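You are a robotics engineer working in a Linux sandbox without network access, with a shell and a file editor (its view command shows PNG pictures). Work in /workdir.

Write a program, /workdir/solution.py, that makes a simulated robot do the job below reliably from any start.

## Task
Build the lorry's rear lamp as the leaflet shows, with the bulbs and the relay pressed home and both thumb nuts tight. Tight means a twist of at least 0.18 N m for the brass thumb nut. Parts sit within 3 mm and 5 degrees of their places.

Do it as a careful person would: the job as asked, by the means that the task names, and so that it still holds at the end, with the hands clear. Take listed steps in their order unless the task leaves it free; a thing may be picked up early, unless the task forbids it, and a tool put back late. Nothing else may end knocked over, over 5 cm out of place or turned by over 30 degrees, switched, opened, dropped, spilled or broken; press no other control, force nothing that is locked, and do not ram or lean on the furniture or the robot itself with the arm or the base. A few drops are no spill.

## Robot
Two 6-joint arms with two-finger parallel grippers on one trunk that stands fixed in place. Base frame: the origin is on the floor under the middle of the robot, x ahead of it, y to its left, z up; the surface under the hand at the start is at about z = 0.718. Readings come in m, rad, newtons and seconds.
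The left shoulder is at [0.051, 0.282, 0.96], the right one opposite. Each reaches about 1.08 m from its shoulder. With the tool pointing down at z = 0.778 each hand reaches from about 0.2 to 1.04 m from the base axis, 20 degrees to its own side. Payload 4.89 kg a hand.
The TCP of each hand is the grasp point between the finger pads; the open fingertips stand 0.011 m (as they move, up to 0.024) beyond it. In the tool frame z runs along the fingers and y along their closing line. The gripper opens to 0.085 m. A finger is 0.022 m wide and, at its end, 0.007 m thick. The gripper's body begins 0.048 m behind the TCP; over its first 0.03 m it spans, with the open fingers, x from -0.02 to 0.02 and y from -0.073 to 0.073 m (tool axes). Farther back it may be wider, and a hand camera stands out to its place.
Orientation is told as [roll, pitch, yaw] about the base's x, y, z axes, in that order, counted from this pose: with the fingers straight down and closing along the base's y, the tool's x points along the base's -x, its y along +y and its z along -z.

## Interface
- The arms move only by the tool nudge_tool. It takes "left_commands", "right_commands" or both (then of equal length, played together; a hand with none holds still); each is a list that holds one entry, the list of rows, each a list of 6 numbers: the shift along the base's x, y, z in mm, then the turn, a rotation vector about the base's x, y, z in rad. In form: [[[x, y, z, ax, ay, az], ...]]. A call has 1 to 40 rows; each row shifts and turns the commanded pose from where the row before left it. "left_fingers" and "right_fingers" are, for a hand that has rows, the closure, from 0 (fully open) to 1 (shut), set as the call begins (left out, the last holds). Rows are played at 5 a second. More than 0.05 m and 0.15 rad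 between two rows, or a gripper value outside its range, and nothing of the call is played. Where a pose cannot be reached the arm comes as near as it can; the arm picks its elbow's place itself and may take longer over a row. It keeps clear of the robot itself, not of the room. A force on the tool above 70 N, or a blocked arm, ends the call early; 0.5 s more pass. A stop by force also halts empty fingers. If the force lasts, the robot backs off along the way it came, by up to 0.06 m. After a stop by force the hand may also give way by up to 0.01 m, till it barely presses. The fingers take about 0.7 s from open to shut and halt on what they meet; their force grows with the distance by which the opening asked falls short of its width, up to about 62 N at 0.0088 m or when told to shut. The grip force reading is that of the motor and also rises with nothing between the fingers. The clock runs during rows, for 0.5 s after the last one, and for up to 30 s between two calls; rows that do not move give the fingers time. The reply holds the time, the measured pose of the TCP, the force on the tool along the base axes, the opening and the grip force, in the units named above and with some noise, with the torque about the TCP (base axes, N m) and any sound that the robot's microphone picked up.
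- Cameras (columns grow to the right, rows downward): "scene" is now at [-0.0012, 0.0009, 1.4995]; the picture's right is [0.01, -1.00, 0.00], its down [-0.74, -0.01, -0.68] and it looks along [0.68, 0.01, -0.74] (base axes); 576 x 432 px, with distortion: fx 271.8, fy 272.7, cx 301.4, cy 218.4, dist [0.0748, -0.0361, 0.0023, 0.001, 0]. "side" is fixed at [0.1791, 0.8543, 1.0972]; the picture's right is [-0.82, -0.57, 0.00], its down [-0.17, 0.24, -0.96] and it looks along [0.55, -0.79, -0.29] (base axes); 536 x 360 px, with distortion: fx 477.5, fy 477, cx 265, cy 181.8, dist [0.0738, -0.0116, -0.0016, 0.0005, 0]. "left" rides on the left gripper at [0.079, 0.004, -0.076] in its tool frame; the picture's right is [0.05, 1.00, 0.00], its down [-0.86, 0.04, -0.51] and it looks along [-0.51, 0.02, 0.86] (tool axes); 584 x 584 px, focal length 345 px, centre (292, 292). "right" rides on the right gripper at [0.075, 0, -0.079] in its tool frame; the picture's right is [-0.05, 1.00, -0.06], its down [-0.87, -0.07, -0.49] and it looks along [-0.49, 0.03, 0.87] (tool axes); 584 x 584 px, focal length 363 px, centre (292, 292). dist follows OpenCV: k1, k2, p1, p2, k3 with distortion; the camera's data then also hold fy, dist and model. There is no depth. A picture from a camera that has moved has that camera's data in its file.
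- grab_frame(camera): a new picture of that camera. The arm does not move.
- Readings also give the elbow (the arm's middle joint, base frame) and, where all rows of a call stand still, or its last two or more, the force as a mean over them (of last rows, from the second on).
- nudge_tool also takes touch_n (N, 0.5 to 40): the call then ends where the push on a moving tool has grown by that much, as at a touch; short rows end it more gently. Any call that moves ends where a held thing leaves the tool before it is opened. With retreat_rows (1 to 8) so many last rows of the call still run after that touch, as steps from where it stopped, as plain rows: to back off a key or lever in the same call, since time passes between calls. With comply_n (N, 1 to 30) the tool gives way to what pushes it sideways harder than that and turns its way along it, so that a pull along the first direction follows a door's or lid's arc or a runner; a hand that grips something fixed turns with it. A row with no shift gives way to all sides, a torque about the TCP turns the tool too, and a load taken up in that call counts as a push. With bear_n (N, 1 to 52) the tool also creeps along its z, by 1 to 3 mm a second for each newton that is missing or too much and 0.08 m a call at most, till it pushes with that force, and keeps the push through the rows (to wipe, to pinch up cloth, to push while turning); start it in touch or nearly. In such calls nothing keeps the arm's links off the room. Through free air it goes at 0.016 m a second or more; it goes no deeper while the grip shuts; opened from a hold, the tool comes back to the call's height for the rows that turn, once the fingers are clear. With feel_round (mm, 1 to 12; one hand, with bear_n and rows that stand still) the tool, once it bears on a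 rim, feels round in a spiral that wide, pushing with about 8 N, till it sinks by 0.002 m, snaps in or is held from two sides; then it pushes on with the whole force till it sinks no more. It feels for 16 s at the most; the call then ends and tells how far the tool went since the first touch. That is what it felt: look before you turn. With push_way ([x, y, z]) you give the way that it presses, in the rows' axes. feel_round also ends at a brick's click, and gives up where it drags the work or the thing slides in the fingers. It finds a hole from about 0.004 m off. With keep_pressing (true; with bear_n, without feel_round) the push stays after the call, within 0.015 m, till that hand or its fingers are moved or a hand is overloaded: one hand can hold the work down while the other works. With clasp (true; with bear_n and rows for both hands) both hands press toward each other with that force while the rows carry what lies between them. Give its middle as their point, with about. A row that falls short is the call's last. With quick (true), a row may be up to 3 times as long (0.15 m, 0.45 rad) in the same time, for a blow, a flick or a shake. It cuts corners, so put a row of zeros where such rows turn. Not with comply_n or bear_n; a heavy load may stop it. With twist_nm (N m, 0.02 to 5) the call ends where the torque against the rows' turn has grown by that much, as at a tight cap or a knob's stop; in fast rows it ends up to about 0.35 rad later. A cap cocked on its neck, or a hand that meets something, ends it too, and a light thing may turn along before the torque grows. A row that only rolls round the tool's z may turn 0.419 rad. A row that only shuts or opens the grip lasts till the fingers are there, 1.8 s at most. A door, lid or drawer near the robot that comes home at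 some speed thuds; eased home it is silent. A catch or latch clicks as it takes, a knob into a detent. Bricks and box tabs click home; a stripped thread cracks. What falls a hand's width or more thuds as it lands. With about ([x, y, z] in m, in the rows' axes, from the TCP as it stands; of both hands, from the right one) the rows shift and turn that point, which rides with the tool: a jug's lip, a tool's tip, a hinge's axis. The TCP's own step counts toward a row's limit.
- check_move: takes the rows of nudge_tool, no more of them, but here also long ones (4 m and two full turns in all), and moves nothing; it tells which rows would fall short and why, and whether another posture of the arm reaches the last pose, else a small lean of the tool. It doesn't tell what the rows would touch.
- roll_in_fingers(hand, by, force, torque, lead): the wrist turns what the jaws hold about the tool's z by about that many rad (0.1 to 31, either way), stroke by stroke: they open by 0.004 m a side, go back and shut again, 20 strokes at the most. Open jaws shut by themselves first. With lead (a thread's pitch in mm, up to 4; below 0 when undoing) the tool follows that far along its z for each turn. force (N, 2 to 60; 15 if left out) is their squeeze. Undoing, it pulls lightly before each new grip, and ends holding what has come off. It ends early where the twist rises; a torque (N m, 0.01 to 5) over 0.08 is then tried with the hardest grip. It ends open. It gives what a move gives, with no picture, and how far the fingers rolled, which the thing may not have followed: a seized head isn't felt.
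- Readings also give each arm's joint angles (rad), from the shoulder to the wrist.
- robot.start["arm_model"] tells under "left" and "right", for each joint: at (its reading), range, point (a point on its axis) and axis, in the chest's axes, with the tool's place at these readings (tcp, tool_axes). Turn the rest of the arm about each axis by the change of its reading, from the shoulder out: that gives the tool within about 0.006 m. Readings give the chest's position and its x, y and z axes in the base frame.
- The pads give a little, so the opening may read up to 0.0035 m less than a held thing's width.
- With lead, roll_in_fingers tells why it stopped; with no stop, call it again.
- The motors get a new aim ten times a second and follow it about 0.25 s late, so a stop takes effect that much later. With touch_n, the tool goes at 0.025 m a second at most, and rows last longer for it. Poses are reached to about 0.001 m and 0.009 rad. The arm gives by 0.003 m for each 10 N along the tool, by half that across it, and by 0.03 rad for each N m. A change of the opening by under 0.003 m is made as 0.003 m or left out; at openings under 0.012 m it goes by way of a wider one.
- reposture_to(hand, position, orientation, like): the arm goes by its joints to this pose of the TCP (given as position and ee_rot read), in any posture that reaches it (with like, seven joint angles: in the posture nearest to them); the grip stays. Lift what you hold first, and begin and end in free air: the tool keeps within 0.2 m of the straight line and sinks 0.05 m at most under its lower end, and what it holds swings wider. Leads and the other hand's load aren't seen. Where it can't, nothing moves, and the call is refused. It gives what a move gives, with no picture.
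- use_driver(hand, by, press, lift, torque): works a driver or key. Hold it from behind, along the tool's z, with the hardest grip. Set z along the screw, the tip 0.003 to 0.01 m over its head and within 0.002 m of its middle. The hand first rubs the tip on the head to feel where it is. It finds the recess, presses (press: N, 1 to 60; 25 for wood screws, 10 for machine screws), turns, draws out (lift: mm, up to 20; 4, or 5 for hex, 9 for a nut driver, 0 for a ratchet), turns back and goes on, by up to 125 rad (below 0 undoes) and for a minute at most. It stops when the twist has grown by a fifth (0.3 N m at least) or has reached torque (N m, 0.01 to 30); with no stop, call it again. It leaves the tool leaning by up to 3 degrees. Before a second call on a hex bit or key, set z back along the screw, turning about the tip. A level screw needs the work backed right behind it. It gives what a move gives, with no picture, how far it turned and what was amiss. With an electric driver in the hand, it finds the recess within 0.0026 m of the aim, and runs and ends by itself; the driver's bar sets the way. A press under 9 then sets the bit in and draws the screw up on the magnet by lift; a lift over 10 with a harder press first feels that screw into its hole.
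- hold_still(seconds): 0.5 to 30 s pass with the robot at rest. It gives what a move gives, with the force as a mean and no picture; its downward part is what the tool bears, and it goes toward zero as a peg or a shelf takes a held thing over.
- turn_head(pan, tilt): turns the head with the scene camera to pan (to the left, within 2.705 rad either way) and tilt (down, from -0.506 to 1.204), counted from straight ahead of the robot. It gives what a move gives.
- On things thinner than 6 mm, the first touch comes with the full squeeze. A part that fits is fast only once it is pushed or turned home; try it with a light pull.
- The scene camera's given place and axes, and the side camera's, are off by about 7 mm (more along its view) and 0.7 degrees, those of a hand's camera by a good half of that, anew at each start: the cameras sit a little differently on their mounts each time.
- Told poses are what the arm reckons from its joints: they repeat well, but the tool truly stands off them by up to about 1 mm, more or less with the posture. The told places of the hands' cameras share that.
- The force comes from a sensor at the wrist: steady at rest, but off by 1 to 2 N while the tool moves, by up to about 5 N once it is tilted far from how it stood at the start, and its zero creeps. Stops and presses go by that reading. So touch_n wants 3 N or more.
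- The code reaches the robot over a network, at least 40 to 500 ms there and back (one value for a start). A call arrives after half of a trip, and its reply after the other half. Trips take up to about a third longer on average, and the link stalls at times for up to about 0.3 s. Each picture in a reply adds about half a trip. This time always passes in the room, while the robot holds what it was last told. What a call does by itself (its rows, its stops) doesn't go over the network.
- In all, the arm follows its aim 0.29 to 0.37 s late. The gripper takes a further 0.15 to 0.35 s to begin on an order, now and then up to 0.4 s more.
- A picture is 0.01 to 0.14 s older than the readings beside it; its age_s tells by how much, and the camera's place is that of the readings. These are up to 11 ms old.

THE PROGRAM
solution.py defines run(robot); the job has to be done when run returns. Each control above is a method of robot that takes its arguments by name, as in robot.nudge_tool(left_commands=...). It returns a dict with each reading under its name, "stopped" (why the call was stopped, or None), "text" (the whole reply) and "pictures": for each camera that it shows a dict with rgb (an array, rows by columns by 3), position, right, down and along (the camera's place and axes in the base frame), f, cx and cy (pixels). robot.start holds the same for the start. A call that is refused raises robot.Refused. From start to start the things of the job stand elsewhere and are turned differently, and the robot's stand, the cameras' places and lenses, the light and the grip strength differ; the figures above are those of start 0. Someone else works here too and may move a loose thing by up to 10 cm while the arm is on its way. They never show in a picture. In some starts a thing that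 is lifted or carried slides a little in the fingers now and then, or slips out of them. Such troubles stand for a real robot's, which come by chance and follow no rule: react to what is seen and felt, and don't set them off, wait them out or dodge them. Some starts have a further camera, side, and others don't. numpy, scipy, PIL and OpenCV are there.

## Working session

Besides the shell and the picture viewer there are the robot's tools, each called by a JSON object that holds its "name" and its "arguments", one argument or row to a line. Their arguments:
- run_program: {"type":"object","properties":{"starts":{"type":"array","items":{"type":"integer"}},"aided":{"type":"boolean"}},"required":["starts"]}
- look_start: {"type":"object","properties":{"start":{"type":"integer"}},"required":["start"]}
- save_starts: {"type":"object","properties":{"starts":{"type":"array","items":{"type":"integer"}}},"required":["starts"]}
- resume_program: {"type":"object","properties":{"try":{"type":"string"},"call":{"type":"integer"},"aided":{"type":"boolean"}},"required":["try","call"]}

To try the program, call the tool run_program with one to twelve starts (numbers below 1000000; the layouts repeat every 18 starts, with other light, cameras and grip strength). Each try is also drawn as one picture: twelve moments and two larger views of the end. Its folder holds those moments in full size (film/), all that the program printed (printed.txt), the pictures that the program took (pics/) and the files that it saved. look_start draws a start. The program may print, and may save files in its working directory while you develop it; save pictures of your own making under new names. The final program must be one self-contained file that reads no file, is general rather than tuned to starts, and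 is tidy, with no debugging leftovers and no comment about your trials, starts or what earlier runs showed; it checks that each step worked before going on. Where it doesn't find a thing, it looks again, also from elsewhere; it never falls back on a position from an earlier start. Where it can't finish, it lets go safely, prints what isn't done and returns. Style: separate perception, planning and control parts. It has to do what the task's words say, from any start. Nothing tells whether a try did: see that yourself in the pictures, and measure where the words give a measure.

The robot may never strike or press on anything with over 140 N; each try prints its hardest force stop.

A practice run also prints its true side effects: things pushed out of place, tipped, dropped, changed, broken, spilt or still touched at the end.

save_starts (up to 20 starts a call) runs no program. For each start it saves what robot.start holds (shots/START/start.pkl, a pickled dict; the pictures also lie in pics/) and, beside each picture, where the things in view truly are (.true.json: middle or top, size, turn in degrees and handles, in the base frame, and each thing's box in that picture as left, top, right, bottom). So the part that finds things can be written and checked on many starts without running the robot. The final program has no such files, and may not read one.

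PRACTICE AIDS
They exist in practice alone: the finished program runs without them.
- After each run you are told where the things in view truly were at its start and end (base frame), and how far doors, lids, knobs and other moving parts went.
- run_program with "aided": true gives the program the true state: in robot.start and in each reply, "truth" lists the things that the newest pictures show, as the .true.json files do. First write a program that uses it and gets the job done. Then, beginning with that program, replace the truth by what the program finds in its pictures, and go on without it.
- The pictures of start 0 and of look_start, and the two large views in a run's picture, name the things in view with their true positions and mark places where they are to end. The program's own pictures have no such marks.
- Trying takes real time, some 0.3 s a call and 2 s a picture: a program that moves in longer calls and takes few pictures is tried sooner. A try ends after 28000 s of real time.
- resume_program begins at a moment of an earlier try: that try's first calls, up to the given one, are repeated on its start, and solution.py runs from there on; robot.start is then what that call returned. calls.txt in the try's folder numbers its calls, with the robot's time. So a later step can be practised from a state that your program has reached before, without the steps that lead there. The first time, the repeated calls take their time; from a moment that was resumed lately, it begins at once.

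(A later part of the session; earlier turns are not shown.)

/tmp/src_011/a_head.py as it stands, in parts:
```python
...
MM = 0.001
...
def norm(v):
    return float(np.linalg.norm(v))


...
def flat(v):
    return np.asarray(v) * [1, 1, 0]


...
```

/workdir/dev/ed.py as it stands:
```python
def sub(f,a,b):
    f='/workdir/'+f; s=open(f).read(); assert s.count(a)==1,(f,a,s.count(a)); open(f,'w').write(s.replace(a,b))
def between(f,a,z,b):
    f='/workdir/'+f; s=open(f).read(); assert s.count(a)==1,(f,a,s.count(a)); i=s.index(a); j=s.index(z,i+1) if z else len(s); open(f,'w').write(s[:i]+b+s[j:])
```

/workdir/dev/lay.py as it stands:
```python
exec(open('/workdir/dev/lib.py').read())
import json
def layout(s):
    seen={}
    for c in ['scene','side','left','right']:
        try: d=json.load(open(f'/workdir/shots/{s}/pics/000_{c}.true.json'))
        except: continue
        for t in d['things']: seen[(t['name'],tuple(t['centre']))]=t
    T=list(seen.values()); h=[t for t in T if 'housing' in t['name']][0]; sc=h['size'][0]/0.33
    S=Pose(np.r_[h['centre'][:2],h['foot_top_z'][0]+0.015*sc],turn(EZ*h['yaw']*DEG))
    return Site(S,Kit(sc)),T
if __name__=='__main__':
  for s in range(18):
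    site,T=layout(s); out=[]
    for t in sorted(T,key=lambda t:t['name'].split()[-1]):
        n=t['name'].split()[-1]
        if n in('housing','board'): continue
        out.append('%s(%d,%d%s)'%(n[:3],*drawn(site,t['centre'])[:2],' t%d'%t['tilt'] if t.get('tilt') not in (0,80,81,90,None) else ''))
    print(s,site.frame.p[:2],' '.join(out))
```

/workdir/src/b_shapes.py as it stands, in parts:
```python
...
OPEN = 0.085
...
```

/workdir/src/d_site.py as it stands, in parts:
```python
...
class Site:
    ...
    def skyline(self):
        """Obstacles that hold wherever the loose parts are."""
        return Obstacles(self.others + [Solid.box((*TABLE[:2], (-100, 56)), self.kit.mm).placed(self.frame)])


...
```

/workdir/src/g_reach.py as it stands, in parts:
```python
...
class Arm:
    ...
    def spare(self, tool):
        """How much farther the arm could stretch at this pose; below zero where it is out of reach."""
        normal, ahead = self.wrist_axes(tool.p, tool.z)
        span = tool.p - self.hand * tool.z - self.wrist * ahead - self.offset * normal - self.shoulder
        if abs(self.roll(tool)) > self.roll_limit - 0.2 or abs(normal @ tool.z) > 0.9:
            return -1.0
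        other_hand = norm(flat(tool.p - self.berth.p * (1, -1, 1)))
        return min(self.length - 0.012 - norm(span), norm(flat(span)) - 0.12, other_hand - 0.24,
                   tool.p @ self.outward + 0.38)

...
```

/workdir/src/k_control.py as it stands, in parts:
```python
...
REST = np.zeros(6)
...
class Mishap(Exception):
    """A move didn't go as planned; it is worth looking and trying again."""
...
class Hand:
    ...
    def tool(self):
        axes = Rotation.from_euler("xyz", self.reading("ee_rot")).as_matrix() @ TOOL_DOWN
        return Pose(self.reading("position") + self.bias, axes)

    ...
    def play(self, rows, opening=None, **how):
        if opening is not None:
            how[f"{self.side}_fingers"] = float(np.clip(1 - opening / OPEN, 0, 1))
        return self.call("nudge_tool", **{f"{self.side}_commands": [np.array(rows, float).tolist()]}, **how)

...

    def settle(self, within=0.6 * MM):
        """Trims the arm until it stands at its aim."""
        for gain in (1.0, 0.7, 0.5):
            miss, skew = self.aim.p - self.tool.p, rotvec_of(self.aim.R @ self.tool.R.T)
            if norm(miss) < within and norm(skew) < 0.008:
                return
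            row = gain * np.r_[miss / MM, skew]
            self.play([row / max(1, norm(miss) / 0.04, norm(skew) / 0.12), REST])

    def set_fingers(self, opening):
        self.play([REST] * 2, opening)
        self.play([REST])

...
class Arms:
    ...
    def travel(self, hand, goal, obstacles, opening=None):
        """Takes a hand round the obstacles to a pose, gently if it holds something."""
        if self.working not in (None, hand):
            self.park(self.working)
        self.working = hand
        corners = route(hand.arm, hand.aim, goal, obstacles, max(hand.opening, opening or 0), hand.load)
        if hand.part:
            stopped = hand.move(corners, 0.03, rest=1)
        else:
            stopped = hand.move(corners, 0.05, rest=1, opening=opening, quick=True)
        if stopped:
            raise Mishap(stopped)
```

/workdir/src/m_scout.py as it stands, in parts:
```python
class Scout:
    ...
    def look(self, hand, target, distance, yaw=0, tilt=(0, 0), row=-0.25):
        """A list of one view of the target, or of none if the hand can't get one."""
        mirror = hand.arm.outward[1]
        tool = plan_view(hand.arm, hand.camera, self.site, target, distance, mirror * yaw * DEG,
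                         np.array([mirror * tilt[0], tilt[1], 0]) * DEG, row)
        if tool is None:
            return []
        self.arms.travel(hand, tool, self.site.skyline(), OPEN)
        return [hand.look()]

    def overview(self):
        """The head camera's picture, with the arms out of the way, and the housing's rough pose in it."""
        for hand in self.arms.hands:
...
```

```bash
cd /workdir && python3 - <<'E'
exec(open('/workdir/dev/ed.py').read())
sub('src/g_reach.py','''        """How much farther the arm could stretch at this pose; below zero where it is out of reach."""''','''        """How much play the arm has at this pose; below zero where it is out of reach or too near the robot."""''')
sub('src/g_reach.py','abs(normal @ tool.z) > 0.9:','abs(normal @ tool.z) > 0.8:')
sub('src/g_reach.py','''        return min(self.length - 0.012 - norm(span), norm(flat(span)) - 0.12, other_hand - 0.24,
                   tool.p @ self.outward + 0.38)''','''        nearest = 0.15 + max(-0.7 * span[2], min(-span @ self.outward - 0.3, 0.14), 0)
        return min(self.length - 0.012 - norm(span), span[0] - nearest, other_hand - 0.24, tool.p @ self.outward + 0.38)''')
E
cat dev/t11.py; cat dev/fake.py
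```

```text
exec(open('/workdir/dev/lay.py').read().split("if __name__")[0])
import time
def truth_pose(site,t,kind,mid,az):
    R=turn(EZ*az)@turn(EY*t['tilt']*DEG)
    if kind.name=='relay': R=R@turn(EZ*np.pi)
    if kind.name=='bezel': R=turn(EZ*t['yaw']*DEG)
    P=Pose(np.array(t['centre'])-R[:,2]*mid*site.kit.mm,R)
    if t['tilt'] in (0,80,81,90) and kind.name not in ('bezel','thumb nut') and not (kind.name=='bulb' and t['tilt']==0): P=kind.resting(R,site.floor(kind.middle(P)))
    return P
rng=np.random.default_rng(1)
for s in map(int,sys.argv[1:]):
    site,T=layout(s); kit=site.kit; mm=kit.mm; st=pickle.load(open(f'/workdir/shots/{s}/start.pkl','rb'))
    arms=[Arm(st['arm_model'][h],Pose(st['chest position'],np.array(st['chest axes']).T)) for h in('left','right')]
    site.others=[Solid.box(((-215, 215), (-10, 310), (-200, 5)), MM).placed(site.at(0,0.225/mm,-24)@Pose(R=turn(EX*60*DEG)))]
    site.parts=[]
    todo=[]
    for kind,n,mid in ((kit.reflector,'reflector',13),(kit.bulb,'bulb',23.5),(kit.lens,'lens',28),(kit.bezel,'bezel',5),(kit.nut,'nut',7.5),(kit.relay,'relay',9.5)):
        for t,seat in zip(sorted([t for t in T if n in t['name']],key=lambda t:t['name']),site.seats[kind]):
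            p=Part(kind); ob=site.obstacles()
            p.pose=max((truth_pose(site,t,kind,mid,az) for az in rng.uniform(0,6.3,40)),key=lambda P:min(ob.distances(P.to_world(kind.points)).min(),-0.0007)); site.parts.append(p); todo.append((p,seat))
    out=[]; t0=time.time()
    for p,seat in todo:
        o=p.kind.name[:3]
        for k in range(4):
            t1=time.time(); pl=plan_transfer(arms,site,p,seat)
            if not pl: o+=' NONE'; break
            o+=' %s%.1f/%d/%d/m%d'%('LR'[arms.index(pl.arm)],pl.cost,round(angle_between(pl.pick.tool.z,-EZ)/DEG),round(angle_between(pl.put.tool.z,-EZ)/DEG),round((pl.pick.opening-pl.grip.width)*1000))+('(%ds)'%(time.time()-t1) if time.time()-t1>2 else ''); p.pose=pl.place.pose
            if pl.place is seat: break
        p.pose=seat.at(seat.home); p.seated=True
        if not pl or k or pl.cost>1.5: out.append(o)
    print(s,'%ds'%(time.time()-t0),' | '.join(out),flush=True)
# dry run of solution.py with an ideal kinematic robot, stale pictures and stubbed perception (catches crashes only)
import sys,os,pickle,json,numpy as np
from scipy.spatial.transform import Rotation as Rt
s=int(sys.argv[1]); chaos=float(sys.argv[2]) if len(sys.argv)>2 else 0; st=pickle.load(open(f'/workdir/shots/{s}/start.pkl','rb')); rng=np.random.default_rng(s)
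truth=list({(t['name'],tuple(t['centre'])):t for c in ('scene','left','right') for t in json.load(open(f'/workdir/shots/{s}/pics/000_{c}.true.json'))['things']}.values())
class Fake:
    class Refused(Exception): pass
    def __init__(f): f.start=dict(st,truth=truth); f.r={k:v for k,v in st.items() if k not in('pictures','arm_model')}; f.pics=0
    def nudge_tool(f,**kw):
        stop=None; fr=sys._getframe(); names=[]
        while fr: names.append(fr.f_code.co_name); fr=fr.f_back
        for h in ('left','right'):
            if h+'_commands' in kw:
                rows=np.array(kw[h+'_commands'][0]); k=3 if kw.get('quick') else 1
                assert len(rows)<=40 and np.linalg.norm(rows[:,:3],axis=1).max()<=50*k and np.linalg.norm(rows[:,3:],axis=1).max()<=.15*k,rows
                R=Rt.from_euler('xyz',f.r[h+'_ee_rot']); d=rows[:,:3].sum(0)/1000
                for r in rows: R=Rt.from_rotvec(r[3:])*R
                if kw.get('touch_n') and ('touch_down' in names or 'feel_top' in names): d[2]+=(0.008 if 'touch_down' in names else .006)+0.015*(rng.random()<chaos*3); stop='touch'
                f.r[h+'_ee_rot']=list(R.as_euler('xyz')); f.r[h+'_position']=list(np.array(f.r[h+'_position'])+d); f.r['time']+=len(rows)*.2+.8
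                if h+'_fingers' in kw:
                    grip='take' in names and 'set_fingers' in names
                    f.r[h+'_opening']=.085*(1-kw[h+'_fingers'])+0.005*grip; f.r[h+'_gripper_force']=20*grip
                elif rng.random()<chaos: f.r[h+'_gripper_force']=0
        return dict(f.r,stopped=stop,heard='snap' if rng.random()<.3 else None)
    def hold_still(f,**kw): return dict(f.r,stopped=None)
    def turn_head(f,**kw): return dict(f.r,stopped=None)
    def roll_in_fingers(f,**kw): return dict(f.r,stopped='the twist at the wrist rose to the torque asked for' if rng.random()<.5 else None,**{'fingers rolled':20})
    def grab_frame(f,camera): f.pics+=1; return dict(pictures={camera:st['pictures'][camera]},truth=truth)
os.makedirs('/tmp/fk%d'%s,exist_ok=True); os.chdir('/tmp/fk%d'%s); g={}
src=open('/workdir/solution.py').read(); stub='''
_h=[t for t in TRUTH if 'housing' in t['name']][0]; _sc=_h['size'][0]/0.33; _S=Pose(np.r_[_h['centre'][:2],_h['foot_top_z'][0]+0.015*_sc],turn(EZ*_h['yaw']*DEG))
def calibrate(views,guess): return Pose(),_S,_sc,np.ones(len(views))
def find_parts(site,parts,*a,**k):
    for p,t in zip(parts,sorted([t for t in TRUTH if parts[0].kind.name in t['name']],key=lambda t:t['name'])):
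        p.pose=p.kind.resting(turn(EZ*t['yaw']*DEG)@turn(EY*p.kind.tilts[0]*DEG),site.floor(np.array(t['centre']))+EZ*0.01*(p.kind.name=='bezel'))
def examine(site,part,views): return part.pose if RNG.random()>CHAOS else None
def _ok(f,r): return lambda *a:(f(*a),r(*a))[1]
seen_at=_ok(seen_at,lambda *a:RNG.random()>CHAOS); housing_near=_ok(housing_near,lambda site,*a:site.housing.shifted(RNG.normal(0,.0003,3)*(1,1,0)))
'''
i=src.find('\nimport pickle as _pk'); i=len(src) if i<0 else i
g.update(TRUTH=truth,RNG=rng,CHAOS=chaos); exec(compile(src[:i],'/workdir/solution.py','exec'),g); exec(stub,g); exec(src[i:],g); r=Fake(); g['run'](r); print('time',r.r['time'],'pics',r.pics)
```

```bash
cd /workdir && python3 - <<'E'
exec(open('/workdir/dev/ed.py').read())
sub('src/k_control.py','''            self.play([row / max(1, norm(miss) / 0.04, norm(skew) / 0.12), REST])
''','''            self.play([row / max(1, norm(miss) / 0.04, norm(skew) / 0.12), REST])
        if norm(self.aim.p - self.tool.p) > 4 * MM:
            self.aim = self.tool
            raise Mishap("the arm did not get there")
''')
sub('src/k_control.py','def settle(self, within=0.6 * MM):','def settle(self):')
sub('src/k_control.py','norm(miss) < within and','norm(miss) < 0.6 * MM and')
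sub('src/k_control.py','''            raise Mishap(stopped)
''','''            raise Mishap(stopped)
        if norm(hand.tool.p - goal.p) > 6 * MM:
            hand.settle()
''')
sub('src/m_scout.py','''        self.arms.travel(hand, tool, self.site.skyline(), OPEN)
        return [hand.look()]''','''        try:
            self.arms.travel(hand, tool, self.site.skyline(), OPEN)
        except Mishap:
            return []
        return [hand.look()]''')
E
sh dev/mk.sh; (time python3 dev/fake.py 12 0.1) 2>&1 | tail -8 & (python3 dev/t11.py 0 1 2 3 4 5 6 7 8 9 10 11 12 13 14 15 16 17 2>&1 | cut -c1-250); wait
```

```text
The lamp is built.
time 1468.400000000001 pics 280

real	1m31.534s
user	1m30.173s
sys	0m0.275s
0 33s bul L15.6/0/0/m10(6s) L3.4/55/25/m16 | bul L9.9/0/0/m6(6s) L3.5/55/25/m16 | bul L3.7/46/35/m16 | rel R1.1/0/0/m16(2s) R4.4/45/45/m16(2s) R0.1/0/0/m16
1 16s ref L1.6/0/0/m16 | bul R4.2/25/55/m16 | bul L7.0/55/25/m6 | bul L4.1/45/35/m16 | rel R4.3/35/55/m16(2s) R0.1/0/0/m16
2 15s bul L6.2/35/45/m6 | bul L3.4/45/35/m16 | bul R7.4/25/55/m10 | bez R1.7/20/20/m13 | rel R2.9/0/0/m16(4s) R7.5/55/35/m16
3 28s bul L3.6/46/35/m16 | bul L1.6/1/20/m16(5s) L3.4/45/35/m16 | bul L1.2/0/0/m16(6s) R3.4/45/35/m16 | rel R6.2/35/55/m16 R0.1/0/0/m16
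4 26s bul L3.3/45/35/m16 | bul L3.5/0/0/m10(6s) L3.3/45/35/m16 | bul L1.3/0/0/m16(6s) L3.4/45/35/m16 | bez L1.6/10/10/m15 | thu R3.2/35/35/m16 | rel R2.8/0/0/m16(2s) R7.5/55/35/m16
5 24s bul L1.6/0/0/m10(6s) L3.2/45/35/m16 | bul L1.1/0/0/m16(5s) L3.3/45/35/m16 | bul L3.5/45/35/m16 | bez R1.9/20/20/m14 | rel R4.8/35/55/m10 R0.1/0/0/m16
6 22s bul L29.1/19/20/m16(3s) L3.4/55/25/m16 | bul L3.5/25/55/m16 | bul L3.4/55/25/m16 | len R1.5/12/12/m16 | rel R4.5/35/55/m16(3s) R0.4/0/0/m16
7 21s bul L3.3/45/35/m16 | bul L2.4/0/0/m10(6s) L3.2/45/35/m16 | bul L4.6/26/55/m16 | rel R5.1/35/55/m10(2s) R0.1/0/0/m16
8 31s bul L3.7/46/35/m16 | bul L4.0/23/0/m16(5s) L3.8/45/35/m16 | bul R2.3/0/0/m10(8s) R3.4/55/25/m16 | rel R1.2/0/0/m10(2s) R4.4/35/55/m16(2s) R0.1/0/0/m16
9 19s bul L3.3/46/35/m16 | bul L3.6/25/55/m16 | thu R3.4/35/35/m16 | rel R2.9/0/0/m16(2s) R4.1/35/55/m16(2s) R0.2/0/0/m16
10 21s bul L4.3/35/45/m16 | bul L3.2/45/35/m16 | bul L0.5/0/0/m16(4s) L3.4/45/35/m16 | rel R8.0/55/35/m16(4s)
11 20s ref L3.0/35/35/m16 | bul L3.8/25/55/m16 | bul L3.9/46/35/m16 | bul L1.9/0/0/m16(5s) L3.7/55/25/m16 | len R1.6/13/24/m16 | bez R1.6/20/20/m16 | rel R3.0/0/0/m16 R4.4/35/55/m16(2s) R0.1/0/0/m16
12 28s bul L3.8/45/35/m16 | bul L1.2/0/0/m16(7s) L3.5/55/25/m16 | bul L7.4/25/55/m6 | rel R4.3/35/55/m16(4s) R0.1/0/0/m16
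13 17s ref L1.8/16/35/m16 | bul L1.0/0/0/m16(3s) L3.2/45/35/m16 | bul L3.3/46/35/m16 | bul L0.4/0/0/m16(2s) L3.4/45/35/m16 | rel R4.3/35/55/m16 R0.1/0/0/m16
14 21s bul L6.1/45/35/m6 | bul L2.6/0/0/m16(5s) L3.3/45/35/m16 | bul L3.6/45/35/m16 | bez L1.6/20/20/m15 | rel R2.6/0/0/m16 R4.3/45/45/m16 R0.1/0/0/m16
15 26s bul L2.3/15/0/m16(3s) L3.2/45/35/m16 | bul L8.6/35/45/m10(6s) | bul R3.7/45/35/m16 | thu R1.8/12/12/m16(2s) | rel R2.7/0/0/m16 R4.2/35/55/m16 R0.1/0/0/m16
16 17s ref L1.9/13/24/m16 | bul L3.5/25/55/m16 | bul L3.5/25/55/m16 | bul L2.6/15/20/m16(3s) L3.5/45/35/m16 | bez R1.8/20/20/m15 | rel R4.9/35/55/m16(3s) R0.1/0/0/m16
17 20s bul L3.1/15/20/m16(5s) L3.5/25/55/m16 | bul L3.6/25/55/m16 | bul L3.6/46/35/m16 | rel R5.2/45/45/m16(3s) R0.3/0/0/m16
```

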